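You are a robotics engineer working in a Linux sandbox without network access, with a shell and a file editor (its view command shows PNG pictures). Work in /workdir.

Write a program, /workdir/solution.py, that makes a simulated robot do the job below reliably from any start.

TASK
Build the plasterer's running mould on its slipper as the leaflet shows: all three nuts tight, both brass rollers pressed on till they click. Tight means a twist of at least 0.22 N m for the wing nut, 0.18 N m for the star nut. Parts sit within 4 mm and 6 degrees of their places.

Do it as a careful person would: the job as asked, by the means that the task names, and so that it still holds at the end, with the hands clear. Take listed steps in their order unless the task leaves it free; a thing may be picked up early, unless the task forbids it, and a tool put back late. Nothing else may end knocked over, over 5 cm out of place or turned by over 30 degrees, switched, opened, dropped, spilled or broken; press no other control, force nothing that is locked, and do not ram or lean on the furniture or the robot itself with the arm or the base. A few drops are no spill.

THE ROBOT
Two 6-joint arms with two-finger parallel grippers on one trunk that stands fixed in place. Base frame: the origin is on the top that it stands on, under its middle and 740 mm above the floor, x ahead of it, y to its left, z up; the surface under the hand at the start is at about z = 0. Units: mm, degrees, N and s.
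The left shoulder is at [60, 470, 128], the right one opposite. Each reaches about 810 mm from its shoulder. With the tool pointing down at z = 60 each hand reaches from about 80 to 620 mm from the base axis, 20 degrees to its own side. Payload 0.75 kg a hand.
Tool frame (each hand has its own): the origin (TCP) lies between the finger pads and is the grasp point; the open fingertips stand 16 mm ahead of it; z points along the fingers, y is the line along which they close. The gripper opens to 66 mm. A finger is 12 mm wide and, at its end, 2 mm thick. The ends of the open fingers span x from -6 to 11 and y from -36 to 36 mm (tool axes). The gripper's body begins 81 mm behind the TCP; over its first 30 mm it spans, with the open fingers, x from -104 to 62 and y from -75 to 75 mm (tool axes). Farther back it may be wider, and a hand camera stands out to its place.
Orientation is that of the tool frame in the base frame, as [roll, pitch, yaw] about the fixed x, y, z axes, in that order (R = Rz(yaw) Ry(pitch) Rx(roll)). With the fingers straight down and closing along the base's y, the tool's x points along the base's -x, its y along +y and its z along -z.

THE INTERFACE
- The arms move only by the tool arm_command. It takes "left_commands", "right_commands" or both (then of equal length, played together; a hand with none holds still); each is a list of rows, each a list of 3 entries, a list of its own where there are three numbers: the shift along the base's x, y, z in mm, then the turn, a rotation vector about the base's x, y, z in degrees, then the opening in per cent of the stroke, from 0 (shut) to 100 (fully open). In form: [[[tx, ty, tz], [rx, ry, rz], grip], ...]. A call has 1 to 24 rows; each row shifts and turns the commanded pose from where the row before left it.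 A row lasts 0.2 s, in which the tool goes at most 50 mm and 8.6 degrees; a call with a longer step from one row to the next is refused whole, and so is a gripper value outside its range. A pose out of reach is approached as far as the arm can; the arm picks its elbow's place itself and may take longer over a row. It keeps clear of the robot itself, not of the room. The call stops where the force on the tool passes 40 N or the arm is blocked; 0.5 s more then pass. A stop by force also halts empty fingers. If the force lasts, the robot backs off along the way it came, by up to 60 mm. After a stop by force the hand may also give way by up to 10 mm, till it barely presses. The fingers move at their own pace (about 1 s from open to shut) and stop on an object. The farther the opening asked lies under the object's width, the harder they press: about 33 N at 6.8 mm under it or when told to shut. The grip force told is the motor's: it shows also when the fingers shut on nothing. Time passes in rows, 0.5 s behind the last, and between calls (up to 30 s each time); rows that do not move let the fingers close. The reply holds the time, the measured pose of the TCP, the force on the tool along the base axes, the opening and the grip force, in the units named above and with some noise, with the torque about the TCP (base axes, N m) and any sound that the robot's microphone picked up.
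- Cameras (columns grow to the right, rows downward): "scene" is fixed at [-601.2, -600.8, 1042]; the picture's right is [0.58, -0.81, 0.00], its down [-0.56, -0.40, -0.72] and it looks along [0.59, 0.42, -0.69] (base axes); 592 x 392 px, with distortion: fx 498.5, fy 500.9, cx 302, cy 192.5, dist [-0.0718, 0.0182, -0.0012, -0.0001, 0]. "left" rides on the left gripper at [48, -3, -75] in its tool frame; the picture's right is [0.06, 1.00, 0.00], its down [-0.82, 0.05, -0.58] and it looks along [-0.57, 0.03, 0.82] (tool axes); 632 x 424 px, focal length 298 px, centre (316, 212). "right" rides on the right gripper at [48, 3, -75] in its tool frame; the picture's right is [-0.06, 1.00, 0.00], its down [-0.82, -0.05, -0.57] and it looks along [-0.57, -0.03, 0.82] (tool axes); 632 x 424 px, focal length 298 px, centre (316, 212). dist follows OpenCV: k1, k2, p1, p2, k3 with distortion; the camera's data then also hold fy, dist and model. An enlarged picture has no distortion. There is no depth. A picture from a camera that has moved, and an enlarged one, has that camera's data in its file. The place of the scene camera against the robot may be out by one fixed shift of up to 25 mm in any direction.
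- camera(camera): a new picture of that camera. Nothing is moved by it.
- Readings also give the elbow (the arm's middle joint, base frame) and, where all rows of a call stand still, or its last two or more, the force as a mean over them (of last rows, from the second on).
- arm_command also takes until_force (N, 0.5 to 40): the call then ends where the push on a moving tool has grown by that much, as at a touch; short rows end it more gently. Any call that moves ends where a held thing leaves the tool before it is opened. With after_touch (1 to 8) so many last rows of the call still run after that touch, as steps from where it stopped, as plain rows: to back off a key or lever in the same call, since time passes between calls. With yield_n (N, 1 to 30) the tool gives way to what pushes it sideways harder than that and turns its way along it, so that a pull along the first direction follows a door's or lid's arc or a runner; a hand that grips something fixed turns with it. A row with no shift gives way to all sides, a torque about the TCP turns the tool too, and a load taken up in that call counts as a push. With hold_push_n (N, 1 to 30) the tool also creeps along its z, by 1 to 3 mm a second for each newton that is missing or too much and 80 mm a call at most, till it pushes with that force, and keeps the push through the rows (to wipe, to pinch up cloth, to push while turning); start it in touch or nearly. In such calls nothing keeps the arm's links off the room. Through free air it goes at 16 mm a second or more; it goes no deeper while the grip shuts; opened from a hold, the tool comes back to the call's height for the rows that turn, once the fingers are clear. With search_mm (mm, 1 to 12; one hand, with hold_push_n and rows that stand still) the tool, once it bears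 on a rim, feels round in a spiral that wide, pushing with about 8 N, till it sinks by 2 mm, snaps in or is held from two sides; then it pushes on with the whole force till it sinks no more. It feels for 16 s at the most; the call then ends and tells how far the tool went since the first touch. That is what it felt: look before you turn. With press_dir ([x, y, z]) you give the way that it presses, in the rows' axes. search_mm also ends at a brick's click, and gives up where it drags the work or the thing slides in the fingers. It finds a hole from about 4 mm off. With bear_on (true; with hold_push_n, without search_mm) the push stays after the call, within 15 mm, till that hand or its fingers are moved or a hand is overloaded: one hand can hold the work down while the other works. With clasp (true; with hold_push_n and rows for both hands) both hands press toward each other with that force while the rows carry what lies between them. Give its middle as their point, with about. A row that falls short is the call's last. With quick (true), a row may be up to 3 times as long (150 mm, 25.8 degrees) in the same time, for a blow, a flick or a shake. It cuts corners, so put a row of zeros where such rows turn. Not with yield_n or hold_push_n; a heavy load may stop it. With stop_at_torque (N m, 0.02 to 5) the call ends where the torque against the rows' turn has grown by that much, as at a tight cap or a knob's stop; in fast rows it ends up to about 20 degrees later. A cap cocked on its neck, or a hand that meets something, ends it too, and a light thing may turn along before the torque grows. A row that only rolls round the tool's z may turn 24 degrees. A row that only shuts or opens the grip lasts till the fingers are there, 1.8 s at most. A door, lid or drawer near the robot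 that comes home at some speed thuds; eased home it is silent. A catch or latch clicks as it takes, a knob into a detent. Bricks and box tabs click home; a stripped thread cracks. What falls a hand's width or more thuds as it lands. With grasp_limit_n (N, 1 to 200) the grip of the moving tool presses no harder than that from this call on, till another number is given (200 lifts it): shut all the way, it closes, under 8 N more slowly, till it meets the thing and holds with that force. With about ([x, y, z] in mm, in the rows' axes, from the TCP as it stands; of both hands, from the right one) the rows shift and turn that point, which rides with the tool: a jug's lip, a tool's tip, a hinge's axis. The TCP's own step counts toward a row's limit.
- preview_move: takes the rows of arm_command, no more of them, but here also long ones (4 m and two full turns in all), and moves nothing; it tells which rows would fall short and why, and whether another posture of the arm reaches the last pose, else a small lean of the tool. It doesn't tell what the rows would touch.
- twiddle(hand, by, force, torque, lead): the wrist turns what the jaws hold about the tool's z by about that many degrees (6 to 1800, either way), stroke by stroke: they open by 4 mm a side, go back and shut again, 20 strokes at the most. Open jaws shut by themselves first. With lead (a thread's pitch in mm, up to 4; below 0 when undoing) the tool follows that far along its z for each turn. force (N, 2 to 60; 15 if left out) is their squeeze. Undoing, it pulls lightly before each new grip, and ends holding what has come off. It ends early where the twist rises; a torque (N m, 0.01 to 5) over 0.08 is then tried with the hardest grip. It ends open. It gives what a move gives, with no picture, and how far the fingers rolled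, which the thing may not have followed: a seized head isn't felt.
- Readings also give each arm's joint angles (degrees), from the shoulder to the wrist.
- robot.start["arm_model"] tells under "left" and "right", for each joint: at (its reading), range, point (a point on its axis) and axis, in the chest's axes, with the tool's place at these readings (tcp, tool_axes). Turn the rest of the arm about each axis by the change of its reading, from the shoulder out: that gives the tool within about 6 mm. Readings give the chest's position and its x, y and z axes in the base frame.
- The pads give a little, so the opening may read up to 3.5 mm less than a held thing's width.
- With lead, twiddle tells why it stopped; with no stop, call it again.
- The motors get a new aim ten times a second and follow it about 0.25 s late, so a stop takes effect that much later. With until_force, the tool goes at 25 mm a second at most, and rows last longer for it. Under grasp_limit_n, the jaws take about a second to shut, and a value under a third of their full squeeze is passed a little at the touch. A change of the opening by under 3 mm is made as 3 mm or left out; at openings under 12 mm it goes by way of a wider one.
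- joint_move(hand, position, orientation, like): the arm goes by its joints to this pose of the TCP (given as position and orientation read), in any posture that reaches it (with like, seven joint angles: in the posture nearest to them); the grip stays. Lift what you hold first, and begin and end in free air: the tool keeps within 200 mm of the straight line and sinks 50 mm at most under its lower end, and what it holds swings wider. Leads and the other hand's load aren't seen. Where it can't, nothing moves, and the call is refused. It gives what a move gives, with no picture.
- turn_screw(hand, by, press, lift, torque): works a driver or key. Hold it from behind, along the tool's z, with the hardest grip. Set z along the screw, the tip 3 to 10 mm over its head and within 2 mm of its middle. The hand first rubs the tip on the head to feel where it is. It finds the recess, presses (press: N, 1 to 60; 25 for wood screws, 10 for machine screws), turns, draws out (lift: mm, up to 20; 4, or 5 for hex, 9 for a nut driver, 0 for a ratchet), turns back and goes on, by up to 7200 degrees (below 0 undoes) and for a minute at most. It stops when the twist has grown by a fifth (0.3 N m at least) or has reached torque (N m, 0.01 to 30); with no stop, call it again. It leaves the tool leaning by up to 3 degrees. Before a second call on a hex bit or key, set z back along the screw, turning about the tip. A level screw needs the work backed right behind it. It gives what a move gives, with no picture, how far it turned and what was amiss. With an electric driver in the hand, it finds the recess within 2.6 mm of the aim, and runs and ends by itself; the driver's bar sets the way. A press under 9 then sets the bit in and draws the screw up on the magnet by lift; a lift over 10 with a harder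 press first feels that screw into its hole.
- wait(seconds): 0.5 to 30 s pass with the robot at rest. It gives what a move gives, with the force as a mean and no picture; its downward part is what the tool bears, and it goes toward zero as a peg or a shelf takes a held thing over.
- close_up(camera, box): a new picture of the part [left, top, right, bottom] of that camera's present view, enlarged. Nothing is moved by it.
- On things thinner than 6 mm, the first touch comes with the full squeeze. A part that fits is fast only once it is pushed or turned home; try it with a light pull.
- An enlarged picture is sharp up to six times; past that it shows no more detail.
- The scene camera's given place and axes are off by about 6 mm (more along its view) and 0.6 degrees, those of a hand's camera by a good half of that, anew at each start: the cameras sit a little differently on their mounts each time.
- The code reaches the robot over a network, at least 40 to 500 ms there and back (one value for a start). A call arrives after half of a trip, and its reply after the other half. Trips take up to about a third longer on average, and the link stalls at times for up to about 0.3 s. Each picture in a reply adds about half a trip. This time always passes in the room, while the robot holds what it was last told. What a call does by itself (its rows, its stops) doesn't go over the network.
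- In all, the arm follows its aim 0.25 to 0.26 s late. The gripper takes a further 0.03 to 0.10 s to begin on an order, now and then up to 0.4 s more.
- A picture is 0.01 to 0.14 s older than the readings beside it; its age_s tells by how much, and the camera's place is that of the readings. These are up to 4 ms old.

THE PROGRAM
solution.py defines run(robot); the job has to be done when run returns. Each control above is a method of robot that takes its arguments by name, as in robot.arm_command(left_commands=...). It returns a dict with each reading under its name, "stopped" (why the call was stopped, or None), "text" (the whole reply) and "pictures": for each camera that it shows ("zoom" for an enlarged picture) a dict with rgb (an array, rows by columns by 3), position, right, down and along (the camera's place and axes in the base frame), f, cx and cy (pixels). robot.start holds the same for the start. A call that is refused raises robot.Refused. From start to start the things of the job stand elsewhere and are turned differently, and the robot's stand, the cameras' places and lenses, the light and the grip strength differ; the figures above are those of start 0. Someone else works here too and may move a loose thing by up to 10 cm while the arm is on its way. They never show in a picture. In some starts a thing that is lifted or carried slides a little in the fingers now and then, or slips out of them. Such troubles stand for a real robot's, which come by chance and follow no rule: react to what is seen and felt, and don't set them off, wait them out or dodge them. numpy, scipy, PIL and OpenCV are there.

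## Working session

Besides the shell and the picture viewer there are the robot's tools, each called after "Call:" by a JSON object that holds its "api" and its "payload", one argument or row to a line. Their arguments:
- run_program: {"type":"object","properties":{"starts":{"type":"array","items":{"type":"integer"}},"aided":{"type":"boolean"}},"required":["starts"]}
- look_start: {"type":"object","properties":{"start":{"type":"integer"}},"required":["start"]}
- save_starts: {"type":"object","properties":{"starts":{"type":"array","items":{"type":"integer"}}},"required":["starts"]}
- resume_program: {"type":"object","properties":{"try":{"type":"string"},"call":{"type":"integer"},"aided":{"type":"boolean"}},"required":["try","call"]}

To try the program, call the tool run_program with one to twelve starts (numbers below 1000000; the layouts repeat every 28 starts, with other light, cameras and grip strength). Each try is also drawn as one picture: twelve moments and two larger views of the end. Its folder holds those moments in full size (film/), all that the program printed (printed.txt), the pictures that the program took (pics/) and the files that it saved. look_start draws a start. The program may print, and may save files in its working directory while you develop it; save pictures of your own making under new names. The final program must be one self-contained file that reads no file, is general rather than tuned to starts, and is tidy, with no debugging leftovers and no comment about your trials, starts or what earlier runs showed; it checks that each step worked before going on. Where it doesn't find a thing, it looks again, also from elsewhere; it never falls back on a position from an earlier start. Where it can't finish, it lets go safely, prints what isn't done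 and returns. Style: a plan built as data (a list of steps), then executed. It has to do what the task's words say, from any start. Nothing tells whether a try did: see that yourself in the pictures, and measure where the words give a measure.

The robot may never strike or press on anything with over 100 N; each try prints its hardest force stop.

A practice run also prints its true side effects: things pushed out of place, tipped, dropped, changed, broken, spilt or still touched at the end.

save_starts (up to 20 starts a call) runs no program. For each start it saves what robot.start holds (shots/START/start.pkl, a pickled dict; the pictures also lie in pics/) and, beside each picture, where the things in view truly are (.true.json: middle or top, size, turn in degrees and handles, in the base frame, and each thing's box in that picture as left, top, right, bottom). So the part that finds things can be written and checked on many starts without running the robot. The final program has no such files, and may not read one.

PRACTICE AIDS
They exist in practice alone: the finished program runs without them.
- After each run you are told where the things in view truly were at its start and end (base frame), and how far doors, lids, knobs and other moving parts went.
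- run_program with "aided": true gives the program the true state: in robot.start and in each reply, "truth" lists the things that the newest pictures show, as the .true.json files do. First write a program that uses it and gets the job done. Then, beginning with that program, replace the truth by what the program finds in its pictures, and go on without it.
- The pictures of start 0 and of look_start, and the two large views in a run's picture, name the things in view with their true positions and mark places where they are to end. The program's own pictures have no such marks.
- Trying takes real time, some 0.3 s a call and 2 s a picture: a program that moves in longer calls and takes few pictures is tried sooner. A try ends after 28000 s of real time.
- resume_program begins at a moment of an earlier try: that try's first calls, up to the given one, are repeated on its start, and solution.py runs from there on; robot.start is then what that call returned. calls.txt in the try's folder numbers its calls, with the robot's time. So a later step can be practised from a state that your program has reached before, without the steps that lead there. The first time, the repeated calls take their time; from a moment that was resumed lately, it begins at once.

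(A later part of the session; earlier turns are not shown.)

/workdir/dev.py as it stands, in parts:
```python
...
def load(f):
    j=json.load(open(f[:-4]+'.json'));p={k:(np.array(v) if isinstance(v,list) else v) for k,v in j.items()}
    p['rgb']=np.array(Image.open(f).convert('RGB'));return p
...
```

```bash
cd /workdir && cat src/e_arm.py src/f_cell.py
```

```text
# ---------------------------------------------------------------- an arm

OPEN = 66.1
JOINT_ERROR = (1.0, 1.0, 1.0, 2.5, 2.5, 2.5)
BASE_ERROR = (4.0, 3.0, 1.5)
DRIFT = np.array([0.8, 0.8, 0.8, 0.2, 0.2, 0.2])
MOUNT_ERROR = (3.5, 3.5, 3.5, 0.35, 0.35, 0.35)
HAND_SKIN, LINK_SKIN = skin(HAND, 12), skin(LINK, 24)
FINGER_SKIN = np.vstack([skin(finger_shape(8)[0::4], 4.5), skin(finger_shape(8), 10)])


def finger_skin(opening):
    return FINGER_SKIN + np.outer(np.sign(FINGER_SKIN[:, 1]), Y) * (opening - 8) / 2


def reading(reply, side):
    axes = Rotation.from_euler("xyz", reply[side + "_orientation"], degrees=True).as_matrix()
    return pose(reply[side + "_position"], axes)


class Arm:
    """An arm: where it truly is for its readings, and how to get it somewhere in spite of its friction."""

    def __init__(self, cell, side):
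        self.cell, self.side, self.belief = cell, side, cell.belief
        self.sign = 1 if side == "left" else -1
        self.shoulder = np.array([60.0, 470.0 * self.sign, 128.0])
        self.errors = np.zeros(15)
        self.slots = self.belief.enrol(self, np.r_[JOINT_ERROR, BASE_ERROR, DRIFT])
        start = cell.robot.start
        self.read = reading(start, side)
        self.q = inverse(self.shoulder, self.read)
        self.aim, self.sag = self.q.copy(), np.zeros(6)
        self.opening = self.grip = OPEN
        self.load, self.short = None, False
        self.fingers = Body(self.belief, "fingers", finger_shape(OPEN))
        self.fingers.put(self, self.pose, np.zeros(6))
        self.view = Picture(start["pictures"][side])
        self.mount = inv(self.read) @ self.view.told
        self.camera = Body(self.belief, "camera", [])
        self.camera.put(self, self.pose @ self.mount, MOUNT_ERROR)

    def chain(self, q):
        T, points, axes = forward(self.shoulder + self.errors[6:9], q + self.errors[:6])
        return T @ nudge(self.errors[9:]), points, axes

    @property
    def pose(self):
        return self.chain(self.q)[0]

    def joints(self, T):
        """The readings at which the tool truly has this pose."""
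        return inverse(self.shoulder + self.errors[6:9], T @ inv(nudge(self.errors[9:]))) - self.errors[:6]

    def rows(self):
        T, points, axes = self.chain(self.q)
        rows = np.zeros((6, len(self.belief.cov)))
        rows[:, self.slots] = np.c_[np.radians(np.c_[np.cross(points, axes), axes].T), np.eye(6)[:, :3], twists(T)]
        return rows

    def correct(self, step):
        self.errors += step

    def links(self, q):
        """The poses of the tool, the forearm and the upper arm."""
        T, points, axes = self.chain(q)
        poses = [T]
        for a, b in ((points[2], points[3]), (points[1], points[2])):
            poses.append(pose(a, np.c_[unit(b - a), axes[1], np.cross(unit(b - a), axes[1])]))
        return poses

    def spare(self, q, opening):
        """How far the hand stays outside the zone that the robot keeps clear round its own shoulder."""
        T = forward(self.shoulder, q)[0]
        if norm(T[:2, 3] - self.shoulder[:2]) > 330:
            return 100.0
        points = at(T, np.vstack([finger_skin(opening), HAND_SKIN]))
        out = np.linalg.norm(points[:, :2] - self.shoulder[:2], axis=1)
        return float(np.minimum(np.maximum(out - 113, points[:, 2] - 80), out - 50).min())

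    def shapes(self):
        tool, forearm, upper = self.links(self.q)
        return [(self.fingers.solids, tool), (HAND, tool), (LINK, forearm), (LINK, upper)]

    def note(self, read, opening=None):
        """Take a new reading. What was learnt of the error near the last pose fades with the way gone."""
        step = step_of(inv(self.read) @ read)
        keep = np.exp(-norm(step[:3]) / 500 - norm(step[3:]) / 150)
        drift = slice(self.slots.stop - 6, self.slots.stop)
        self.errors[9:] *= keep
        self.belief.cov[drift] *= keep
        self.belief.cov[:, drift] *= keep
        self.belief.cov[drift, drift] += np.diag(DRIFT ** 2 * (1 - keep ** 2))
        self.read, self.q = read, inverse(self.shoulder, read)
        if opening is not None and opening != self.opening:
            self.opening, self.fingers.solids = opening, finger_shape(opening)

    def snap(self, box=None):
        robot = self.cell.robot
        reply = robot.camera(camera=self.side) if box is None else robot.close_up(camera=self.side, box=box)
        picture = Picture(reply["pictures"][self.side if box is None else "zoom"])
        self.note(picture.told @ inv(self.mount))
        return picture

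    def send(self, rows, **options):
        """Play (shift, turn) rows at the present grip; gives the last reply."""
        share = float(np.clip(100 * self.grip / OPEN, 0, 100))
        rows = [[[float(v) for v in shift], [float(v) for v in spin], share] for shift, spin in rows]
        for first in range(0, len(rows), 24):
            reply = self.cell.call("arm_command", **{self.side + "_commands": rows[first:first + 24]}, **options)
            if reply["stopped"]:
                break
        self.short = "out of reach" in reply["text"]
        if reply["stopped"] or self.short or "hold_push_n" in options:
            self.aim = self.q + self.sag
        return reply

    def pause(self, rows=1, **options):
        return self.send([(np.zeros(3), np.zeros(3))] * rows, **options)

    def set_grip(self, width, **options):
        self.grip = width
        return self.pause(**options)

    def play(self):
        """How far each joint trails its aim by friction, in degrees."""
        out = norm(self.read[:2, 3] - self.shoulder[:2])
        return np.array([0.18, 0.15 + 0.0013 * out, 0.38, 0.22, 0.22, 0.13])

    def follow(self, path, pace=30.0, free=True, **options):
        """Go through joint readings, leading each joint by its friction. Free moves teach the joints' sag."""
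        last, aims, way, play = self.q, [self.aim], np.zeros(6), self.play()
        for q in path:
            going = np.abs(q - last) > 0.04
            way = np.where(going, np.sign(q - last), way)
            last = np.where(going, q, last)
            aims.append(np.where(way != 0, q + self.sag + way * play, self.aim))
        poses = [forward(self.shoulder, aims[0])[0]]
        for a, b in zip(aims, aims[1:]):
            count = int(np.abs(b - a).max() > 0.005)
            new = []
            while count:
                new = [forward(self.shoulder, a + (b - a) * k / count)[0] for k in range(1, count + 1)]
                steps = np.array([step_of(inv(A) @ B) for A, B in zip(poses[-1:] + new, new)])
                excess = max(np.linalg.norm(steps[:, :3], axis=1).max() / pace, np.linalg.norm(steps[:, 3:], axis=1).max() / 8.3)
                if excess <= 1:
                    break
                count = int(count * excess) + 1
            poses += new
        self.aim = aims[-1]
        before = poses[max(len(poses) - 2, 0)]
        easing = (0.55, 0.87) if norm(before[:3, 3] - poses[-1][:3, 3]) > 14 else ()
        poses = (poses[:-1] or poses) + [blend(before, poses[-1], share) for share in easing] + poses[-1:]
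        reply = self.send([(B[:3, 3] - A[:3, 3], turn_of(B[:3, :3] @ A[:3, :3].T)) for A, B in zip(poses, poses[1:])], **options)
        if free and not reply["stopped"] and not self.short:
            self.sag += 0.8 * np.clip(path[-1] - self.q, -3, 3) * (way != 0)
        return reply

    def straight(self, T, spacing=8.0):
        """Joint readings along the straight way to a pose."""
        start = self.pose
        step = step_of(inv(start) @ T)
        count = int(max(norm(step[:3]) / spacing, norm(step[3:]) / 6)) + 1
        return [np.clip(self.joints(blend(start, T, k / count)), JOINT_LOW, JOINT_HIGH) for k in range(1, count + 1)]

    def line(self, T, pace=12.0, **options):
        return self.follow(self.straight(T, 0.8 * pace), pace + 8, **options)

    def settle(self, T, within=0.8, point=(0, 0, 8), tries=6):
        """Ease a point of the tool's frame to where the pose has it; tells whether it got there."""
        for left in range(tries, -1, -1):
            miss = at(T, point) - at(self.pose, point)
            if norm(miss * (1, 1, 0.6)) < within and norm(turn_of(T[:3, :3] @ self.pose[:3, :3].T)) < 0.5 + within:
                return True
            if left:
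                self.line(T)
        return False


# ---------------------------------------------------------------- the work cell

class Trouble(Exception):
    """A step didn't go as planned."""


SHAPES = {"slipper": slipper_shape(), "stock": stock_shape(), "template": template_shape(), "brace": brace_shape(),
          "washer": washer_shape(), "wing nut": wing_shape(), "star nut": star_shape(), "roller": roller_shape(),
          "tray": tray_shape(), "socket": socket_shape(), "hanger": hanger_shape(), "leaflet": leaflet_shape()}
SKINS = {kind: skin(solids, 7) for kind, solids in SHAPES.items() if kind != "leaflet"}
PAIRED = ("brace", "washer", "wing nut", "roller")
TRUNK = (trunk_shape(), np.eye(4))


class Cell:
    """The robot among the things: looking at them, and moving between them without touching any."""

    def __init__(self, robot):
        self.robot, self.belief, self.rng = robot, Belief(), np.random.default_rng(0)
        self.left, self.right = self.arms = Arm(self, "left"), Arm(self, "right")
        self.things = [Body(self.belief, kind, solids) for kind, solids in SHAPES.items()
                       for _ in range(2 if kind in PAIRED else 1)]
        for arm in self.arms:
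            self.fit(arm.view, arm, arm.fingers)

    def all(self, kind):
        return [thing for thing in self.things if thing.name == kind]

    def one(self, kind):
        return self.all(kind)[0]

    def other(self, arm):
        return self.right if arm is self.left else self.left

    def call(self, control, **arguments):
        reply = getattr(self.robot, control)(**arguments)
        for arm in self.arms:
            arm.note(reading(reply, arm.side), reply[arm.side + "_opening"])
        return reply

    def around(self, arm, *skip):
        """The shapes of all that is in an arm's way."""
        return ([thing.shape for thing in self.things if thing.known and thing not in skip]
                + self.other(arm).shapes() + [TRUNK])

    def landmarks(self, thing):
        """The larger things near a thing, which show where a camera is."""
        return [body for body in self.things if body.name in ("slipper", "tray", "stock", "brace")
                and body is not thing and body.known and not isinstance(body.parent, Arm)
                and norm(body.pose[:3, 3] - thing.pose[:3, 3]) < 200]

    # ---- looking

    def measure(self, picture, arm, thing, slack=np.zeros(6)):
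        others = self.around(arm, thing) + ([] if thing is arm.fingers else [arm.fingers.shape])
        spread = self.belief.spread(thing, arm.camera) + np.diag(np.square(slack))
        return match(picture, arm.camera.pose, thing.shape, others, spread, self.rng), spread

    def fit(self, picture, arm, thing, slack=None):
        """Learn a thing's pose from a picture. True if it is seen, False if it is missed, None if it is out of sight.
        With a slack it is also looked for that much farther off."""
        found, spread = self.measure(picture, arm, thing)
        if found is None or found.count < 15:
            return None
        surprise = found.step @ np.linalg.solve(spread, found.step)
        good = found.quality >= 0.6 and surprise < min(6 + found.count / 8, 20)
        if slack is not None and (not good or found.quality < 0.8):
            wider, wide = self.measure(picture, arm, thing, np.array(slack, float))
            if wider is not None and wider.count >= 15 and wider.quality >= max(0.6, found.quality + 0.12 * good):
                thing.loosen(slack)
                found, spread, good = wider, wide, True
        if good:
            self.belief.learn(thing, arm.camera, spread, found.step, found.weight)
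        return good

    def frame(self, arm, points):
        """The box of a hand camera's view round some points; None where enlarging would gain little."""
        p = at(inv(arm.camera.pose), points)
        size = arm.view.size.astype(float)
        pixels = arm.view.project(arm.camera.pose, points)[0]
        share = max((np.ptp(pixels, axis=0) / size).max() * 1.25, arm.view.f / np.median(p[:, 2]) / 5.5, 1 / 6)
        if share > 0.8 or p[:, 2].min() < 20:
            return None
        middle = np.clip((pixels.min(0) + pixels.max(0)) / 2, size * share / 2, size * (1 - share / 2))
        return [int(v) for v in np.r_[middle - size * share / 2, middle + size * share / 2]]

    def look(self, arm, things, points=None, slacks={}):
        """Take a picture, enlarged round the points if given, and fit the things in it in turn."""
        picture = arm.snap(None if points is None else self.frame(arm, points))
        return {thing: self.fit(picture, arm, thing, slacks.get(thing)) for thing in things if thing.known}

    # ---- keeping clear

    def room(self, arm, path, obstacles, opening=None, load=None, within=25.0, floor=0.0):
        """The least gaps that an arm keeps along joint readings: that of fingers and load, and that of the rest."""
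        opening = arm.opening if opening is None else opening
        tips = np.vstack([finger_skin(opening)] + ([] if load is None else [load]))
        poses = [arm.links(q) for q in path]
        groups = (np.vstack([at(p[0], tips) for p in poses]),
                  np.vstack([at(p[0], HAND_SKIN) for p in poses] + [at(p[1], LINK_SKIN) for p in poses]))
        fingers, rest = (min(gaps(points, obstacles, within).min(), points[:, 2].min() - floor) for points in groups)
        return np.array([fingers, min(rest, 7 + min(arm.spare(q, opening) for q in path))])

    def sweep(self, arm, a, b):
        count = int(np.abs((b - a) * (9, 9, 6, 5, 5, 2)).sum() / 14) + 2
        return np.linspace(a, b, count)

    def raised(self, arm, q):
        """Ways of getting higher from a posture: straight up, or by the shoulder alone."""
        T, ways = arm.chain(q)[0], [(0.0, q)]
        for rise in (25, 50, 80, 115, 155, 200, 260):
            up = arm.joints(moved(T, Z * rise))
            if joint_room(up) > -0.1 and np.abs(up - q).max() < 75:
                ways.append((rise, up))
            swung = q - np.eye(6)[1] * np.degrees(rise / max(norm(T[:2, 3] - arm.shoulder[:2]), 200))
            if joint_room(swung) > -0.1:
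                ways.append((1.3 * rise + 10, swung))
        return ways

    def route(self, arm, goal):
        """Joint readings that lead to the goal clear of everything, as low as can be; None if there are none."""
        obstacles = self.around(arm, arm.load)
        load = None if arm.load is None else at(arm.load.local, SKINS[arm.load.name])
        start = np.clip(arm.q, JOINT_LOW, JOINT_HIGH)
        wanted = np.array([14.0, 16.0])
        ends = [np.minimum(self.room(arm, [q], obstacles, load=load) - 1.5, wanted) for q in (start, goal)]
        known = {}

        def clear(a, b, least):
            key = (a.tobytes(), b.tobytes(), least.tobytes())
            if key not in known:
                steps = self.sweep(arm, a, b)
                known[key] = all((self.room(arm, steps[k::4], obstacles, load=load, within=16) >= least).all()
                                 for k in (2, 0, 1, 3) if len(steps) > k)
            return known[key]

        pairs = sorted(((ra + rb, a, b) for ra, a in self.raised(arm, start) for rb, b in self.raised(arm, goal)),
                       key=lambda pair: pair[0])
        for margin in (wanted, 0.4 * wanted):
            for rise, a, b in pairs:
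                least = np.minimum(margin, np.minimum(ends[0] if a is start else margin, ends[1] if b is goal else margin))
                if norm((b - a) * (9, 9, 6, 5, 5, 2)) > 90:
                    least = np.maximum(least, 0.6 * margin)
                if clear(start, a, np.minimum(ends[0], margin)) and clear(b, goal, np.minimum(ends[1], margin)) and clear(a, b, least):
                    return [a, b, goal]
        for _ in range(150):
            _, a, b = pairs[self.rng.integers(len(pairs))]
            via = np.clip((a + b) / 2 + self.rng.normal(size=6) * (15, 15, 20, 25, 25, 25) - (0, 12, 0, 0, 0, 0), JOINT_LOW, JOINT_HIGH)
            least = np.minimum(0.5 * wanted, np.minimum(*ends))
            if all(clear(p, q, least) for p, q in ((start, a), (b, goal), (a, via), (via, b))):
                return [a, via, b, goal]
        return None

    def travel(self, arm, T):
        goal = np.clip(arm.joints(T), JOINT_LOW, JOINT_HIGH)
        path = self.route(arm, goal)
        if path is None and not self.parked(self.other(arm)):
            self.park(self.other(arm))
            path = self.route(arm, goal)
        if path is None:
            raise Trouble("the %s arm has no clear way" % arm.side)
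        reply = arm.follow(path)
        if reply["stopped"] or norm(arm.pose[:3, 3] - T[:3, 3]) > 25:
            raise Trouble("the %s arm was held up on its way: %s" % (arm.side, reply["stopped"]))

    def home(self, arm):
        return pose((330, 400 * arm.sign, 260), downward(-30 * arm.sign))

    def parked(self, arm):
        return norm(arm.pose[:3, 3] - self.home(arm)[:3, 3]) < 40

    def park(self, arm):
        if not self.parked(arm):
            path = self.route(arm, arm.joints(self.home(arm)))
            if path is None:
                raise Trouble("the %s arm can't get out of the way" % arm.side)
            arm.follow(path)

    def reaches(self, arm, T):
        """Whether the robot itself finds a pose clear of its own body, with a little to spare."""
        if arm.spare(arm.joints(T), arm.opening) > 16:
            return True
        inward = unit((arm.shoulder - T[:3, 3]) * (1, 1, 0)) * 3 - Z * 4
        goal = arm.joints(moved(T, inward))
        goal[0] = arm.joints(T)[0]
        poses = [forward(arm.shoulder, q)[0] for q in np.linspace(arm.aim, goal, 5)]
        rows = [[[float(v) for v in B[:3, 3] - A[:3, 3]], [float(v) for v in turn_of(B[:3, :3] @ A[:3, :3].T)], 100.0]
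                for A, B in zip(poses, poses[1:])]
        return "4" not in self.robot.preview_move(**{arm.side + "_commands": rows})["text"].split("(")[0]

    def viewpoints(self, arm, points, distance, slopes=(25, 40, 55, 70, 85), liking=lambda ray: 0.0):
        """Tool poses from which a hand's camera sees some points, the best first."""
        points = np.atleast_2d(points)
        middle, obstacles, rated = points.mean(0), self.around(arm, arm.load), []
        for heading in range(0, 360, 15):
            for slope in slopes:
                ray = turn(Z * heading) @ turn(Y * slope) @ X
                for far in (distance, 1.3 * distance):
                    for axes, cost in ((downward(heading, slope - 55), 0.0), (downward(heading + 180, 125 - slope), 0.3)):
                        T = pose(middle - far * ray - axes @ arm.camera.local[:3, 3], axes)
                        q = arm.joints(T)
                        if joint_room(q) > 1 and q[2] > 30 and T[2, 3] > 35:
                            cost += far / distance + np.abs(q - arm.q).max() / 300 + abs(q[3]) / 150 - liking(ray)
                            rated.append((cost, len(rated), T, q))
        best = []
        for cost, _, T, q in sorted(rated)[:90]:
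            eye = at(T, arm.camera.local[:3, 3])
            depth = cast(obstacles + [(arm.fingers.solids, T)], eye, unit(points - eye))[0]
            hidden = (depth < np.linalg.norm(points - eye, axis=1) - 14).mean()
            if hidden < 0.7 and self.room(arm, [q], obstacles).min() >= 20:
                best.append((cost + 4 * hidden, len(best), T))
            if len(best) >= 12:
                break
        return [T for _, _, T in sorted(best)]

    def go_and_see(self, arm, points, distance, **wishes):
        for T in self.viewpoints(arm, points, distance, **wishes)[:4]:
            if self.route(arm, arm.joints(T)) is not None and self.reaches(arm, T):
                self.travel(arm, T)
                arm.pause(2)
                return True
        return False
```

```bash
cd /workdir && cat src/g_hands.py devhooks.py exp2.py exp3.py off.py lg.sh
```

```text
# ---------------------------------------------------------------- grips

Grip = namedtuple("Grip", "pose width cost")
Move = namedtuple("Move", "grip goal opening")
PADS = np.array([3.15, 0.0, 10.5])


def pinch(point, heading, lean):
    """The tool's pose with the ends of its pads on both sides of a point."""
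    axes = downward(heading, lean)
    return pose(point - axes @ PADS, axes)


def grips(point, width, headings, leans, cost=0.0):
    return [Grip(pinch(np.array(point, float), heading, lean), width, cost + (lean / 35) ** 2)
            for heading in headings for lean in leans]


def low_grips(above, width, headings, leans, cost=0.0):
    """Grips whose lowest corner stays that far above the thing's foot."""
    return [grip for lean in leans for grip in grips(
        Z * (above + 5 * np.sqrt(2) * np.cos(np.radians(abs(lean) - 45))), width, headings, [lean], cost)]


ALL_ROUND, LEANS = range(0, 360, 15), range(-56, 57, 7)
GRIPS = {
    "slipper": grips((41.7, 0, 17), 32.6, (90, 270), range(-12, 13, 6)),
    "stock": grips((14, 0, 106), 18, (0, 180), range(-28, 29, 7)),
    "template": grips((-42.5, -10.75, 137), 2.5, (0, 180), range(-28, 29, 7)),
    "brace": grips((0, 23, 54), 15.8, (90, 270), range(-42, 43, 7)),
    "washer": low_grips(0.4, 21, ALL_ROUND, LEANS),
    "wing nut": [grip for off in (0, 15, -15, 30, -30) for grip in low_grips(2.0, 15, (90 + off, 270 + off), LEANS, (off / 25) ** 2)]
    + grips((0, 0, 16), 41, (0, 180), LEANS, 0.5),
    "star nut": [grip for off in (0, 15, -15, 30) for grip in grips((0, 0, 22.5), 31, range(off, 360 + off, 60), LEANS, abs(off) / 30)],
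    "roller": low_grips(4.0, 24, ALL_ROUND, LEANS),
}


def lowest(kind, T):
    return float(at(T, SKINS[kind])[:, 2].min())


def above(bodies, level):
    """Bodies without the solids that end at that level or below."""
    kept = [([solid for solid in solids if at(T, solid.corners)[:, 2].max() > level + 2], T) for solids, T in bodies]
    return [body for body in kept if body[0]]


def cached(function):
    """Remembers a function of a tool pose and further plain values."""
    known = {}

    def lookup(T, *rest):
        key = (tuple(np.round(T[:3].ravel() * 20).astype(int)), rest)
        if key not in known:
            known[key] = function(T, *rest)
        return known[key]
    return lookup


# ---------------------------------------------------------------- taking and putting

class Hands:
    """Taking things and putting them somewhere."""

    def __init__(self, cell):
        self.cell = cell

    @staticmethod
    def strain(arm, T):
        """How ill a tool pose suits an arm; infinite where it is out of reach."""
        q = arm.joints(T)
        if joint_room(q) < 1.0 or joint_room(arm.joints(moved(T, Z * 30))) < 0.3:
            return np.inf
        return 1.0 / joint_room(q) + 0.3 * (q[3] / 60) ** 2 + (max(50 - q[2], 0) / 30) ** 2 + 0.2 * (q[5] / 170) ** 2

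    def crowding(self, arm, T, opening, obstacles, level):
        """How narrow it is for the hand to go straight down to a pose over a support; infinite if it can't."""
        if at(T, finger_skin(opening))[:, 2].min() < level - 0.3 or at(T, HAND_SKIN)[:, 2].min() < level + 9:
            return np.inf
        path = [arm.joints(moved(T, Z * rise)) for rise in (0, 6, 15, 30)]
        fingers, rest = self.cell.room(arm, path, obstacles, opening, within=16, floor=-16)
        return 3 / fingers + 12 / rest if fingers > 1.2 and rest > 5 else np.inf

    def choose(self, arm, thing, start, goals, suits=None, later=()):
        """The best way for an arm to take a thing from a pose to one of the goals; None if there is none."""
        obstacles = [body.shape for body in self.cell.things if body.known and body is not thing] + [TRUNK, *later]
        levels = lowest(thing.name, start), max(lowest(thing.name, goals[0]), goals[0][2, 3])
        blocks = [above(obstacles, level) for level in levels]
        strain = cached(lambda T: self.strain(arm, T))
        crowding = cached(lambda T, opening, end: self.crowding(arm, T, opening, blocks[end], levels[end]))
        reaches = cached(lambda T: self.cell.reaches(arm, T))
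        rated = []
        for grip in GRIPS[thing.name]:
            cost = grip.cost + strain(start @ grip.pose)
            for goal in goals if cost < np.inf else ():
                if suits is None or suits(goal @ grip.pose):
                    rated.append((cost + strain(goal @ grip.pose), len(rated), grip, goal))
        best = (np.inf, None)
        for cost, _, grip, goal in sorted(rated):
            if cost + 1.9 >= best[0]:
                break
            for slack in (14, 8):
                opening = min(grip.width + slack, OPEN)
                total = cost + 4 / slack + crowding(start @ grip.pose, opening, 0)
                if total < best[0]:
                    total += crowding(goal @ grip.pose, grip.width + 8, 1)
                if total < best[0] and reaches(start @ grip.pose) and reaches(goal @ grip.pose):
                    best = (total, Move(grip, goal, opening))
        return best[1]

    def watch(self, arm, thing, *others):
        """Look at a thing, first in the whole view with all round it and then enlarged."""
        cell = self.cell
        slacks = {thing: (3, 3, 0.3, 0.3, 0.3, 4) if thing.parent is not arm else (2, 2, 2, 5, 5, 5)}
        seen = cell.look(arm, [*others, thing], slacks=slacks)[thing]
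        points = at(thing.pose, SKINS[thing.name])
        if cell.frame(arm, points) is not None:
            seen = cell.look(arm, [thing], points, slacks)[thing]
        return seen

    def take(self, arm, thing, move):
        cell, grip = self.cell, move.grip
        top = at(thing.pose, SKINS[thing.name])[:, 2].max()
        hover = Z * max(top + 14 - at(thing.pose @ grip.pose, PADS)[2], 25)
        arm.set_grip(move.opening)
        cell.travel(arm, moved(thing.pose @ grip.pose, hover))
        arm.pause()
        if not self.watch(arm, thing, *cell.landmarks(thing)):
            raise Trouble("the %s isn't where it was" % thing.name)
        arm.settle(moved(thing.pose @ grip.pose, hover - Z * 4), 1.5)
        arm.line(moved(thing.pose @ grip.pose, Z * 4))
        cell.look(arm, [thing], at(thing.pose, SKINS[thing.name]))
        arm.settle(moved(thing.pose @ grip.pose, Z * 2), 1.0, tries=3)
        arm.line(thing.pose @ grip.pose, free=False)
        off = step_of(inv(arm.pose) @ thing.pose @ grip.pose)
        arm.set_grip(0)
        if not -4.5 < arm.opening - grip.width < 3.5:
            raise Trouble("the fingers missed the %s" % thing.name)
        held = arm.pose @ nudge(off * (1, 0, 1, 0, 1, 0)) @ inv(grip.pose)
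        thing.put(arm, held, (1.2, 0.6, 1.2, 1.5, 3, 2), arm.pose @ pose(PADS))
        arm.load = thing

    def lift(self, arm, height):
        arm.line(moved(arm.pose, Z * height))

    def tool_for(self, arm, T):
        """The tool's pose that brings its load to this pose."""
        return T @ inv(arm.load.local)

    def let_go(self, arm, parent, T, spreads):
        """Open the fingers, note the load as resting in that pose, and rise clear of it."""
        thing = arm.load
        arm.set_grip(min(arm.opening + 9, OPEN))
        thing.put(parent, T, spreads)
        arm.load = None
        tips = at(arm.pose, finger_skin(arm.opening))[:, 2].min()
        self.lift(arm, max(at(T, SKINS[thing.name])[:, 2].max() + 16 - tips, 20))

    def lower(self, arm, goal, entry):
        """Let the load down in short, light steps; gives how far above the goal it stopped."""
        thing = arm.load
        for step in (4, 4, 6, 7, 7, 7, 7, 7):
            before = thing.pose[2, 3] - goal[2, 3]
            arm.line(self.tool_for(arm, moved(goal, Z * max(min(before, entry) - step, -1.5))), 6, free=False)
            off = thing.pose[:3, 3] - goal[:3, 3]
            log('   lower', step_of(inv(goal) @ thing.pose))
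            if off[2] < 0.7 or before - off[2] < 1.0:
                break
        return off[2]

    def seat(self, arm, goal, entry, mouth, side):
        """Bring the load over its place and let it down."""
        cell, thing = self.cell, arm.load
        slipper = cell.one("slipper")
        near = [slipper] + [body for body in cell.things if body.parent is slipper and norm(body.pose[:3, 3] - goal()[:3, 3]) < 130]
        cell.travel(arm, self.tool_for(arm, goal() @ pose(np.array(side) + Z * (entry + 16))))
        arm.pause()
        cell.look(arm, near + [thing])
        arm.settle(self.tool_for(arm, moved(goal(), Z * (entry + 6))), 1.5, at(thing.local, mouth), 2)
        spots = np.vstack([at(thing.pose, SKINS[thing.name]), at(goal(), [mouth])])
        for attempt in range(3):
            cell.look(arm, [thing] + near, spots)
            arm.settle(self.tool_for(arm, moved(goal(), Z * (entry + 3))), 0.6, at(thing.local, mouth))
            log('   aligned', step_of(inv(goal()) @ thing.pose))
            height = self.lower(arm, goal(), entry)
            if height < entry - 3:
                return height
            arm.line(self.tool_for(arm, moved(goal(), Z * (entry + 5))))
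            thing.loosen((0.5, 0.5, 0.5, 1, 1, 0.5))
        raise Trouble("the %s doesn't go on" % thing.name)


# ================================================================ development only
import pickle, time, sys, os, traceback
from PIL import Image
np.set_printoptions(precision=1, suppress=True, linewidth=200)
LOGF = open('log.txt', 'w')
STATE = dict(calls=0, pic=0, time=0.0, truth=None, fits=[])
def log(*a):
    print('[%d %.0fs]' % (STATE['calls'], STATE['time']), *a, file=LOGF, flush=True)
class Counted:
    def __init__(s, r): s.r = r; s.start = r.start; s.Refused = r.Refused
    def __getattr__(s, n):
        f = getattr(s.r, n)
        def g(**k):
            STATE['calls'] += 1
            t0 = time.time(); r = f(**k); STATE['in_' + n] = STATE.get('in_' + n, 0) + time.time() - t0; STATE['time'] = r.get('time', STATE['time'])
            if r.get('truth'): STATE['truth'] = r['truth']
            if r.get('pictures'): STATE['pic'] = STATE['calls']; STATE['raw'] = list(r['pictures'].values())[0]
            extra = {a: b for a, b in k.items() if 'commands' not in a}
            if n not in ('camera', 'close_up', 'preview_move'):
                lines = [l for l in r['text'].split('\n') if l and not l.startswith(('left_', 'right_', 'left joints', 'right joints', 'time', 'chest', 'truth', 'stops so far', 'stopped in'))]
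                if r['stopped'] or lines or (extra and n != 'wait'): log(n, extra, 'stopped:', r['stopped'], ' | '.join(lines)[:400])
            if n == 'preview_move' and 'short' in r['text']: log('preview', r['text'][:60])
            return r
        return g
_measure = Cell.measure
def measure(self, picture, arm, thing, *a):
    found, spread = _measure(self, picture, arm, thing, *a)
    if found is not None:
        log('  fit', STATE['pic'], arm.side, thing.name, 'q %.2f n %d' % (found.quality, found.count), 'step', found.step, 'sd', np.sqrt(np.diag(spread)))
        others = self.around(arm, thing) + ([] if thing is arm.fingers else [arm.fingers.shape])
        T = thing.pose @ nudge(found.step)
        o = Outline(picture, arm.camera.pose, (thing.solids, T), others, 5)
        os.makedirs('ov', exist_ok=True)
        if not hasattr(picture, 'ov'): picture.ov = picture.rgb.copy()
        if len(o.points):
            off, w = find_edges(picture, o, 3)
            for p, a, b in zip(o.pixels, off, w):
                cv2.circle(picture.ov, tuple(int(v) for v in np.round(p * 8)), 7, (0, 255, 255) if b > .25 and abs(a) < 1.2 else (255, 0, 255), -1, cv2.LINE_AA, 3)
        Image.fromarray(picture.ov).save('ov/%04d_%s.jpg' % (STATE['pic'], arm.side), quality=88)
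        STATE['fits'].append(dict(pic=STATE['pic'], side=arm.side, kind=thing.name, T=T, cam=arm.camera.pose, q=found.quality, opening=arm.opening, tool=arm.pose,
                                  others=[(t.name, t.pose) for t in self.things if t.known and t is not thing], arm2=(self.other(arm).opening, self.other(arm).links(self.other(arm).q))))
    return found, spread
Cell.measure = measure
_follow = Arm.follow
def follow(self, path, pace=30.0, free=True, **o):
    q0, a0, sag = self.q.copy(), self.aim.copy(), self.sag.copy()
    r = _follow(self, path, pace, free, **o)
    STATE.setdefault('moves', []).append(dict(call=STATE['calls'], side=self.side, q0=q0, a0=a0, sag=sag, path=np.array(path), aim=self.aim.copy(), q=self.q.copy(), free=free, load=self.load and self.load.name, stopped=r['stopped'], force=r[self.side + '_force']))
    return r
Arm.follow = follow
def from_truth(cell, truth):
    used = []
    def place(kind, T, sd=(3, 3, .1, .05, .05, 1.5)):
        t = [t for t in cell.all(kind) if t not in used][0]; used.append(t); t.put(None, T, sd)
    place('tray', flat(40, -300), (1, 1, .1, .05, .05, .3)); place('socket', flat(215, 195), (1, 1, .1, .05, .05, .3)); place('hanger', flat(175, 315), (1, 1, .1, .05, .05, .3))
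    place('stock', flat(215, 195, 22), (1, 1, .5, .5, .3, .5)); place('template', flat(175, 315, 14), (1, 1, .5, .5, .5, 1))
    for t in truth:
        n = t['name']; x, y, z = t['centre']; h = t['yaw'] + 90
        for kind in ('slipper', 'brace', 'roller', 'leaflet'):
            if kind in n: place(kind, flat(x, y, 0, h), (1, 1, .1, .05, .05, .7))
        if 'star' in n: place('star nut', flat(x, y, 0, h), (1, 1, .1, .05, .05, 3))
        if 'wing' in n: place('wing nut', flat(x, y, 8, h), (1, 1, .1, .05, .05, 2))
        if 'washer' in n:
            peg = np.array([12, -260 if y > -300 else -340]); d = unit(np.r_[peg - (x, y), 0.])
            place('washer', pose((x, y, z - .5), turn(np.cross(d, Z) * t['tilt'])) @ pose((0, 0, -2.5)), (1, 1, .5, .05 + t['tilt'] / 8, .05 + t['tilt'] / 8, .1))
def checkpoint(obj, name):
    cell = obj if isinstance(obj, Cell) else obj.cell
    r = cell.robot; cell.robot = None
    pickle.dump((obj, STATE['calls']), open('ck_%04d.pkl' % STATE['calls'], 'wb')); cell.robot = r
    log('CHECKPOINT', name)
def restore(robot, path):
    obj, STATE['calls'] = pickle.load(open(path, 'rb'))
    cell = obj if isinstance(obj, Cell) else obj.cell
    cell.robot = robot
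    for t in cell.things: t.solids = SHAPES[t.name]
    return obj
def finish():
    log({k: round(v) for k, v in STATE.items() if k.startswith('in_')}, 'cpu', round(time.process_time()))
    pickle.dump(STATE['fits'], open('fits.pkl', 'wb')); pickle.dump(STATE.get('moves'), open('moves.pkl', 'wb'))
_m = sys.modules['devmod'] = type(sys)('devmod')
for _k, _v in list(globals().items()):
    if isinstance(_v, type) and _v.__module__ == __name__: _v.__module__ = 'devmod'; setattr(_m, _k, _v)
def show(c,A,name,pts=None):
    p=A.snap(None if pts is None else c.frame(A,pts)); Image.fromarray(p.rgb).save('v_%04d_%s.jpg'%(STATE['calls'],name))
def run(robot):
    robot=Counted(robot);t0=time.time()
    c=restore(robot,'/workdir/runs/012_start2/ck_0116.pkl');L,R=c.arms;H=Hands(c)
    S,K=c.one('slipper'),c.one('stock')
    def fit(A,t,local,entry,mouth,side,turns,rise):
        goals=[S.pose@local@flat(0,0,0,a) for a in turns]
        m=H.choose(A,t,t.pose,goals);log('move',t.name,step_of(m.grip.pose),m.opening)
        loc=inv(S.pose)@m.goal
        H.take(A,t,m);log('opening',A.opening);H.lift(A,rise);H.watch(A,t);log('in hand',step_of(inv(m.grip.pose)@inv(t.local)))
        h=H.seat(A,lambda:S.pose@loc,entry,mouth,side)
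        H.let_go(A,S,S.pose@loc,(.4,.4,1.5,.5,.5,.5));S.loosen((.5,.5,0,0,0,.3));H.watch(A,t,S);log('seated',step_of(inv(loc)@t.local))
        checkpoint(c,t.name)
    try:
        c.one('tray').put(None,flat(40,-300),(1,1,.1,.05,.05,.3));[setattr(A,'short',False) for A in c.arms]
        #fit(L,K,flat(0,0,22),18,(0,0,-18),(0,0,0),[0],40);c.park(L)
        c.all('brace')[0].local=flat(42,-65.8,22)#fit(R,c.all('brace')[0],flat(42,-65.8,22),31,(0,-41,0),(0,-10,0),[0],30)
        fit(R,c.all('washer')[0],flat(42,-107,33.6),19.4,(0,0,0),(0,0,0),ALL_ROUND,30)
        t=c.all('wing nut')[0];loc=flat(42,-107,38.6)
        goals=[S.pose@loc@flat(0,0,0,a) for a in ALL_ROUND]
        m=H.choose(R,t,t.pose,[flat(250,-250,0,a) for a in ALL_ROUND]);log('move',t.name,step_of(m.grip.pose),m.opening)
        H.take(R,t,m);log('opening',R.opening);H.lift(R,30);H.watch(R,t)
        checkpoint(c,'wing held')
        g=m.grip;ok=[T for T in goals if H.strain(R,T@g.pose)<9];log('lean',tilt_of(g.pose),len(ok))
        spot=m.goal
        c.travel(R,H.tool_for(R,moved(spot,Z*25)));R.line(H.tool_for(R,moved(spot,Z*4)));H.lower(R,spot,3);H.let_go(R,None,spot,(1,1,.1,.05,.05,3));H.watch(R,t)
        GRIPS['wing nut']=low_grips(2.0, 15, (90, 270), [0])
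        m=H.choose(R,t,t.pose,goals,suits=lambda T:abs(wrap(bearing(-T[:3,0])-75))<8);log('move',t.name,step_of(m.grip.pose),m.opening)
        loc=inv(S.pose)@m.goal
        H.take(R,t,m);log('opening',R.opening);H.lift(R,30);H.watch(R,t);log('in hand',step_of(inv(m.grip.pose)@inv(t.local)))
        checkpoint(c,'wing upright')
        try: H.seat(R,lambda:S.pose@loc,14.4,(0,0,0),(0,0,0))
        except Trouble: pass
        checkpoint(c,'wing on')
        c.go_and_see(L,at(S.pose@loc,[[0,0,0],[0,0,30]]),160,slopes=(25,40));c.look(L,[S,t]);c.look(L,[t],at(S.pose@loc,[[0,0,-10],[0,0,50]]))
        checkpoint(c,'observer')
    except Exception: log(traceback.format_exc())
    finish();print('real',time.time()-t0)
def run(robot):
    robot=Counted(robot);t0=time.time()
    c=Cell(robot);L,R=c.arms;rng=np.random.default_rng(3)
    try:
      for A in c.arms:
        for i in range(9):
            while 1:
                d=rng.uniform(200,570);a=rng.uniform(10,70) if d<400 else rng.uniform(55,72)
                axes=downward(rng.uniform(0,360),rng.uniform(-45,45)*(i%3>0))
                T=pose((A.shoulder+turn(Z*-A.sign*a)@X*d+axes[:,2]*200)*(1,1,0)+Z*rng.uniform(200,220),axes);q=A.joints(T)
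                if joint_room(q)>3 and q[2]>35 and T[0,3]>110 and T[0,3]<330 and at(T,HAND_SKIN)[:,0].max()<400 and c.room(A,[q],c.around(A)).min()>24: break
            A.follow([A.q-np.eye(6)[1]*8,q-np.eye(6)[1]*8,q])
            for k in range(8):
                A.line(moved(T,rng.normal(size=3)*(1.5 if k%2 else 5)*(k<6)))
                if k==7: A.follow([A.q]);A.follow([A.q])
        A.follow([A.q-np.eye(6)[1]*8,A.joints(c.home(A))])
    except Exception: log(traceback.format_exc())
    finish()
# offline helpers: exec(open('off.py').read())
import os,glob,json,pickle,sys
os.environ['OMP_NUM_THREADS']='1'
exec(''.join(open(f).read() for f in sorted(glob.glob('/workdir/src/*.py'))))
from PIL import Image
np.set_printoptions(precision=2, suppress=True, linewidth=200)
rng=np.random.default_rng(0)
def load_pic(path):
    d=json.load(open(path[:-4]+'.json'));d['rgb']=np.array(Image.open(path).convert('RGB'));return Picture(d)
def run_pics(run):
    calls=[int(l.split()[0]) for l in open(run+'/calls.txt') if l.split()[-1] in('camera','close_up')]
    files=[f for f in sorted(glob.glob(run+'/pics/*.png')) if not os.path.basename(f).startswith('000')]
    return dict(zip(calls[-len(files):],files))
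def others_of(f):
    op,links=f['arm2']
    return [(SHAPES[n],T) for n,T in f['others']]+[(finger_shape(op),links[0]),(HAND,links[0]),(LINK,links[1]),(LINK,links[2]),TRUNK,(finger_shape(f['opening']),f['tool'])]
def overlay(pic,cam,body,others,im=None):
    im=pic.rgb.copy() if im is None else im
    o=Outline(pic,cam,body,others,5)
    if len(o.points):
        off,w=find_edges(pic,o,3)
        for p,a,b in zip(o.pixels,off,w): cv2.circle(im,tuple(int(v) for v in np.round(p*8)),7,(0,255,255) if b>.25 and abs(a)<1.2 else (255,0,255),-1,cv2.LINE_AA,3)
    return im
_m = sys.modules['devmod'] = type(sys)('devmod')
for _k, _v in list(globals().items()):
    if isinstance(_v, type) and _v.__module__ == __name__: setattr(_m, _k, _v)
def log(*a): print(*a)
def load_ck(path):
    obj,n=pickle.load(open(path,'rb'));cell=obj if isinstance(obj,Cell) else obj.cell
    for t in cell.things: t.solids=SHAPES[t.name]
    return obj
Cell.reaches=lambda s,a,T: True
def truth_cell(s):
    class Rb: start=pickle.load(open(f'/workdir/shots/{s}/start.pkl','rb'))
    c=Cell(Rb);d=json.load(open(f'/workdir/shots/{s}/pics/000_scene.true.json'))['things']
    src=open('/workdir/devhooks.py').read();exec(src[src.index('def from_truth'):src.index('def checkpoint')],globals());from_truth(c,d);return c
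#!/bin/bash
# lg.sh run [all]: the log without the good fits
python3 - "$@" <<'P'
import sys,re
import numpy as np
for l in open('/workdir/runs/%s/log.txt'%sys.argv[1]):
    m=re.match(r'\[(\d+).*fit \d+ (\w+) (.*) q ([\d.]+) n (\d+) step \[(.*?)\] sd \[(.*?)\]',l)
    if m and len(sys.argv)<3:
        st=np.array(m[6].split(),float);sd=np.array(m[7].split(),float)
        if float(m[4])>=.7 and (np.abs(st)<2.5*sd+.15).all(): continue
    print(re.sub(r' +',' ',l.rstrip())[:200])
P
```

```bash
cd /workdir; ls runs | tail -30; ls v | head -80; cat runs/017_start3/log.txt | tail -5
```

```text
002_start0
003_start2
004_start2
005_start2
006_start0
006_start10
006_start2
007_start2
007_start5
007_start9
008_start0
009_start2
010_start2
011_start2
012_start2
013_start2
014_start2
015_start2
016_start2
017_start10
017_start3
017_start5
a.png
b.png
[0 0s]   fit 0 left fingers q 1.00 n 261 step [ 1.8  2.4 -3.6 -0.1 -0.2  0.2] sd [3.5 3.5 3.5 0.4 0.4 0.4]
[0 0s]   fit 0 right fingers q 0.92 n 238 step [-0.2 -1.7  0.7 -0.1 -0.3 -0.3] sd [3.5 3.5 3.5 0.4 0.4 0.4]
[206 280s] {'in_arm_command': 301} cpu 2
```

View /workdir/start0/pics/000_scene.png

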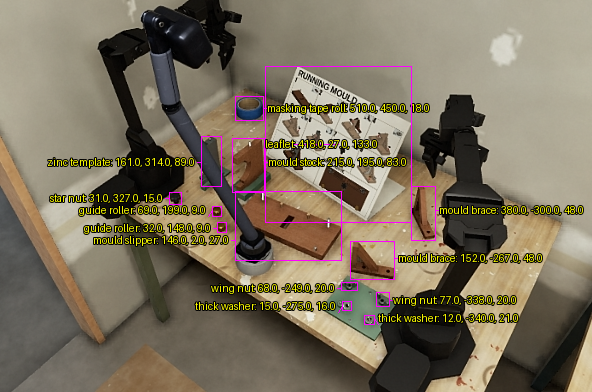

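```bash
cd /workdir && cat > an1.py <<'E'
exec(open('off.py').read())
for s in (3,):
    M=pickle.load(open(f'runs/017_start{s}/moves.pkl','rb'))
    for m in M[:36]:
        print(m['call'],m['side'][0],'q',m['q'].round(0),'daim',(m['aim']-m['a0']).round(2),'dq',(m['q']-m['q0']).round(2),'aim-q',(m['aim']-m['q']).round(2))
E
python3 an1.py | sed 's/  */ /g'
```

```text
1 l q [-24. -24. 119. -1. 85. 48.] daim [-24.35 -19.47 19.89 0. -0.27 47.4 ] dq [-23.55 -20.07 19.41 -0.71 0.11 48.21] aim-q [-0.8 0.6 0.48 0.71 -0.38 -0.81]
2 l q [-27. -23. 118. -0. 85. 45.] daim [-2.85 0.55 -0.98 0.22 -0.5 -3.37] dq [-2.94 0.92 -0.45 0.21 -0.15 -3.16] aim-q [-0.71 0.24 -0.05 0.72 -0.72 -1.02]
3 l q [-23. -25. 119. -0. 86. 48.] daim [ 3.69 -2.39 1.69 0.4 0.72 3.51] dq [ 3.42 -1.88 1.06 0.21 0.35 2.9 ] aim-q [-0.44 -0.27 0.58 0.91 -0.35 -0.41]
4 l q [-25. -24. 120. 0. 85. 47.] daim [-1.94 1.67 0.27 0.23 -1.37 -1.51] dq [-1.5 0.7 0.5 0.36 -1.01 -1.03] aim-q [-0.88 0.69 0.35 0.78 -0.72 -0.88]
5 l q [-24. -24. 119. -0. 85. 48.] daim [ 0.49 0. -1.66 -0.5 1.28 0.34] dq [ 0.39 0.18 -0.84 -0.42 0.69 0.53] aim-q [-0.79 0.52 -0.47 0.7 -0.13 -1.07]
6 l q [-23. -24. 119. 0. 85. 48.] daim [ 1.04 -1.22 1.26 0.72 -0.57 0.89] dq [ 0.77 -0.36 0.2 0.56 -0.01 0.62] aim-q [-0.51 -0.33 0.59 0.86 -0.69 -0.8 ]
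7 l q [-24. -24. 119. 0. 85. 48.] daim [-0.63 1.2 -1.18 -0.61 0.63 -0.56] dq [-0.61 0.27 -0.23 -0.06 0.17 -0.61] aim-q [-0.53 0.6 -0.37 0.32 -0.24 -0.75]
8 l q [-24. -24. 119. -0. 85. 47.] daim [-0.22 0.2 -0.11 -0.12 -0.64 -0.26] dq [-0.19 0.27 -0.07 -0.15 -0.33 -0.18] aim-q [-0.56 0.53 -0.4 0.35 -0.55 -0.83]
9 l q [-24. -24. 119. -0. 85. 47.] daim [ 0.4 -0.95 -0.05 0. 0.54 0. ] dq [ 0.37 -0.09 -0.23 -0.29 0.2 -0.01] aim-q [-0.53 -0.33 -0.21 0.64 -0.21 -0.83]
10 l q [-24. -24. 119. -0. 85. 47.] daim [0. 0. 0. 0. 0. 0.] dq [ 0. -0. -0.05 0. 0.06 -0. ] aim-q [-0.53 -0.33 -0.16 0.64 -0.26 -0.83]
11 l q [-24. -24. 118. -0. 85. 47.] daim [0. 0. 0. 0. 0. 0.] dq [ 0.01 0.01 -0.05 -0. 0.04 0.01] aim-q [-0.54 -0.34 -0.11 0.64 -0.3 -0.84]
12 l q [-62. 22. 63. -13. 95. -96.] daim [ -37.78 45.74 -54.18 -14.44 8.29 -142.48] dq [ -38.5 45.87 -55.01 -12.61 9.13 -143.72] aim-q [ 0.17 -0.48 0.72 -1.19 -1.14 0.41]
13 l q [-61. 22. 63. -14. 95. -95.] daim [ 1.5 -1.74 -0.34 -1.25 -0.33 1.38] dq [ 1.32 0.15 -0.75 -1.26 0.21 1.25] aim-q [ 0.36 -2.37 1.13 -1.19 -1.69 0.54]
14 l q [-62. 20. 66. -14. 92. -96.] daim [-1.06 -1.83 3.87 -0.2 -1.88 -0.48] dq [-0.97 -2.05 3.5 -0.1 -2.31 -0.39] aim-q [ 0.27 -2.15 1.5 -1.29 -1.26 0.46]
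15 l q [-62. 20. 65. -15. 94. -96.] daim [-0.24 -0.28 -1.43 -0.13 1.37 -0.48] dq [-0.05 -0.24 -0.75 -0.27 1.45 -0.6 ] aim-q [ 0.08 -2.2 0.82 -1.15 -1.33 0.57]
16 l q [-61. 21. 64. -14. 93. -95.] daim [ 0.92 2.86 -1.44 0.51 -0.55 1.01] dq [ 0.57 1.02 -1.17 0.27 -0.61 0.82] aim-q [ 0.42 -0.36 0.55 -0.92 -1.27 0.76]
17 l q [-61. 20. 66. -15. 94. -94.] daim [ 0.53 -2.89 2.36 -0.6 0.75 0.55] dq [ 0.52 -1.09 1.36 -0.37 0.52 0.84] aim-q [ 0.43 -2.15 1.55 -1.16 -1.04 0.47]
18 l q [-61. 20. 66. -14. 93. -95.] daim [-0.62 2.4 -1.47 0.58 -0.81 -0.7 ] dq [-0.19 0.36 0.07 0.14 -0.85 -0.45] aim-q [-0. -0.11 0. -0.72 -1. 0.22]
19 l q [-62. 21. 64. -14. 94. -95.] daim [-0.19 0.71 -1.14 0. 0.99 -0.22] dq [-0.35 1.1 -1.81 0.35 1.19 -0.3 ] aim-q [ 0.15 -0.5 0.68 -1.06 -1.19 0.3 ]
20 l q [-61. 21. 65. -14. 93. -95.] daim [ 0.47 -1.75 1.18 -0.41 -0.88 0.32] dq [ 0.19 -0.31 0.64 -0.36 -0.68 -0.05] aim-q [ 0.44 -1.94 1.22 -1.11 -1.39 0.67]
21 l q [-61. 21. 65. -14. 94. -95.] daim [0. 0. 0. 0. 0. 0.] dq [ 0.01 -0.01 -0.03 -0. 0.05 -0.01] aim-q [ 0.43 -1.92 1.25 -1.11 -1.44 0.67]
22 l q [-61. 21. 65. -14. 93. -95.] daim [0. 0. 0. 0. 0. 0.] dq [ 0. -0.1 0.13 0.01 -0.13 0.01] aim-q [ 0.43 -1.82 1.12 -1.12 -1.3 0.66]
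23 l q [ -58. 13. 78. -19. 77. -121.] daim [ 2.98 -6.07 13.5 -4.47 -16.61 -25.89] dq [ 3.03 -7.38 13.07 -4.42 -16.12 -26.08] aim-q [ 0.38 -0.52 1.55 -1.17 -1.8 0.86]
24 l q [ -59. 12. 81. -19. 75. -121.] daim [-0.7 -2.67 3.7 -0.18 -2.66 1.16] dq [-0.61 -0.9 3.3 0.06 -2.3 0.64] aim-q [ 0.29 -2.29 1.95 -1.4 -2.16 1.38]
25 l q [ -58. 13. 78. -19. 77. -121.] daim [ 0.77 2.04 -3.7 -0.02 2.6 -0.64] dq [ 0.54 0.52 -2.95 -0.09 2.18 -0.15] aim-q [ 0.51 -0.77 1.2 -1.34 -1.75 0.89]
26 l q [ -60. 12. 79. -18. 77. -122.] daim [-1.76 -1.93 1.38 0.71 -1.12 -1.37] dq [-1.41 -0.42 0.61 0.6 -0.58 -1.19] aim-q [ 0.16 -2.28 1.96 -1.22 -2.28 0.71]
27 l q [ -58. 13. 80. -19. 76. -121.] daim [ 1.83 1.73 0.39 -1.04 -0.16 1.73] dq [ 1.54 0.14 0.82 -0.92 -0.71 1.48] aim-q [ 0.45 -0.69 1.53 -1.34 -1.74 0.95]
28 l q [ -59. 14. 75. -19. 79. -122.] daim [-0.65 1.66 -5.07 0.86 3.03 -1.32] dq [-0.35 1.68 -4.42 0.64 2.85 -1.24] aim-q [ 0.15 -0.71 0.88 -1.12 -1.56 0.87]
29 l q [ -58. 13. 78. -19. 77. -121.] daim [ 0.52 -2.54 4.04 -0.76 -2.67 1.26] dq [ 0.17 -0.9 2.94 -0.25 -1.95 1.03] aim-q [ 0.5 -2.35 1.98 -1.63 -2.28 1.1 ]
30 l q [ -58. 13. 78. -19. 77. -121.] daim [ 0.04 -0.19 0. -0.06 0.62 -0.36] dq [ 0.19 -0.38 0.37 -0.56 -0.05 -0.07] aim-q [ 0.35 -2.15 1.61 -1.13 -1.61 0.81]
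31 l q [ -58. 13. 78. -19. 77. -121.] daim [-0.48 1.66 -0.83 0.83 0.14 0. ] dq [-0.15 0.24 -0.33 0.77 0.41 0.02] aim-q [ 0.02 -0.72 1.11 -1.07 -1.88 0.78]
32 l q [ -58. 13. 78. -19. 77. -121.] daim [0. 0. 0. 0. 0. 0.] dq [-0.03 -0.04 0.04 0.06 -0.1 -0.04] aim-q [ 0.06 -0.68 1.07 -1.13 -1.78 0.82]
33 l q [ -58. 13. 78. -19. 77. -121.] daim [0. 0. 0. 0. 0. 0.] dq [ 0. 0.03 -0.06 0. 0.03 -0.01] aim-q [ 0.05 -0.71 1.12 -1.13 -1.81 0.83]
35 l q [-63. 17. 70. -2. 92. 98.] daim [ -5.54 4.35 -8.3 18.72 15.58 217.49] dq [ -4.76 4.02 -8.13 16.48 15.06 218.89] aim-q [-0.73 -0.38 0.95 1.11 -1.29 -0.57]
36 l q [-63. 17. 71. -0. 93. 97.] daim [-0.26 -2.38 1.61 1.7 0.6 -1.23] dq [-0.3 -0.51 1.07 1.66 0.5 -1.11] aim-q [-0.68 -2.25 1.5 1.15 -1.2 -0.7 ]
37 l q [-64. 17. 70. -0. 93. 97.] daim [-0.42 2.49 -2.22 0.37 0.14 -0.49] dq [-0.3 0.45 -0.94 0.25 0.05 -0.39] aim-q [-0.8 -0.22 0.22 1.26 -1.11 -0.8 ]
```

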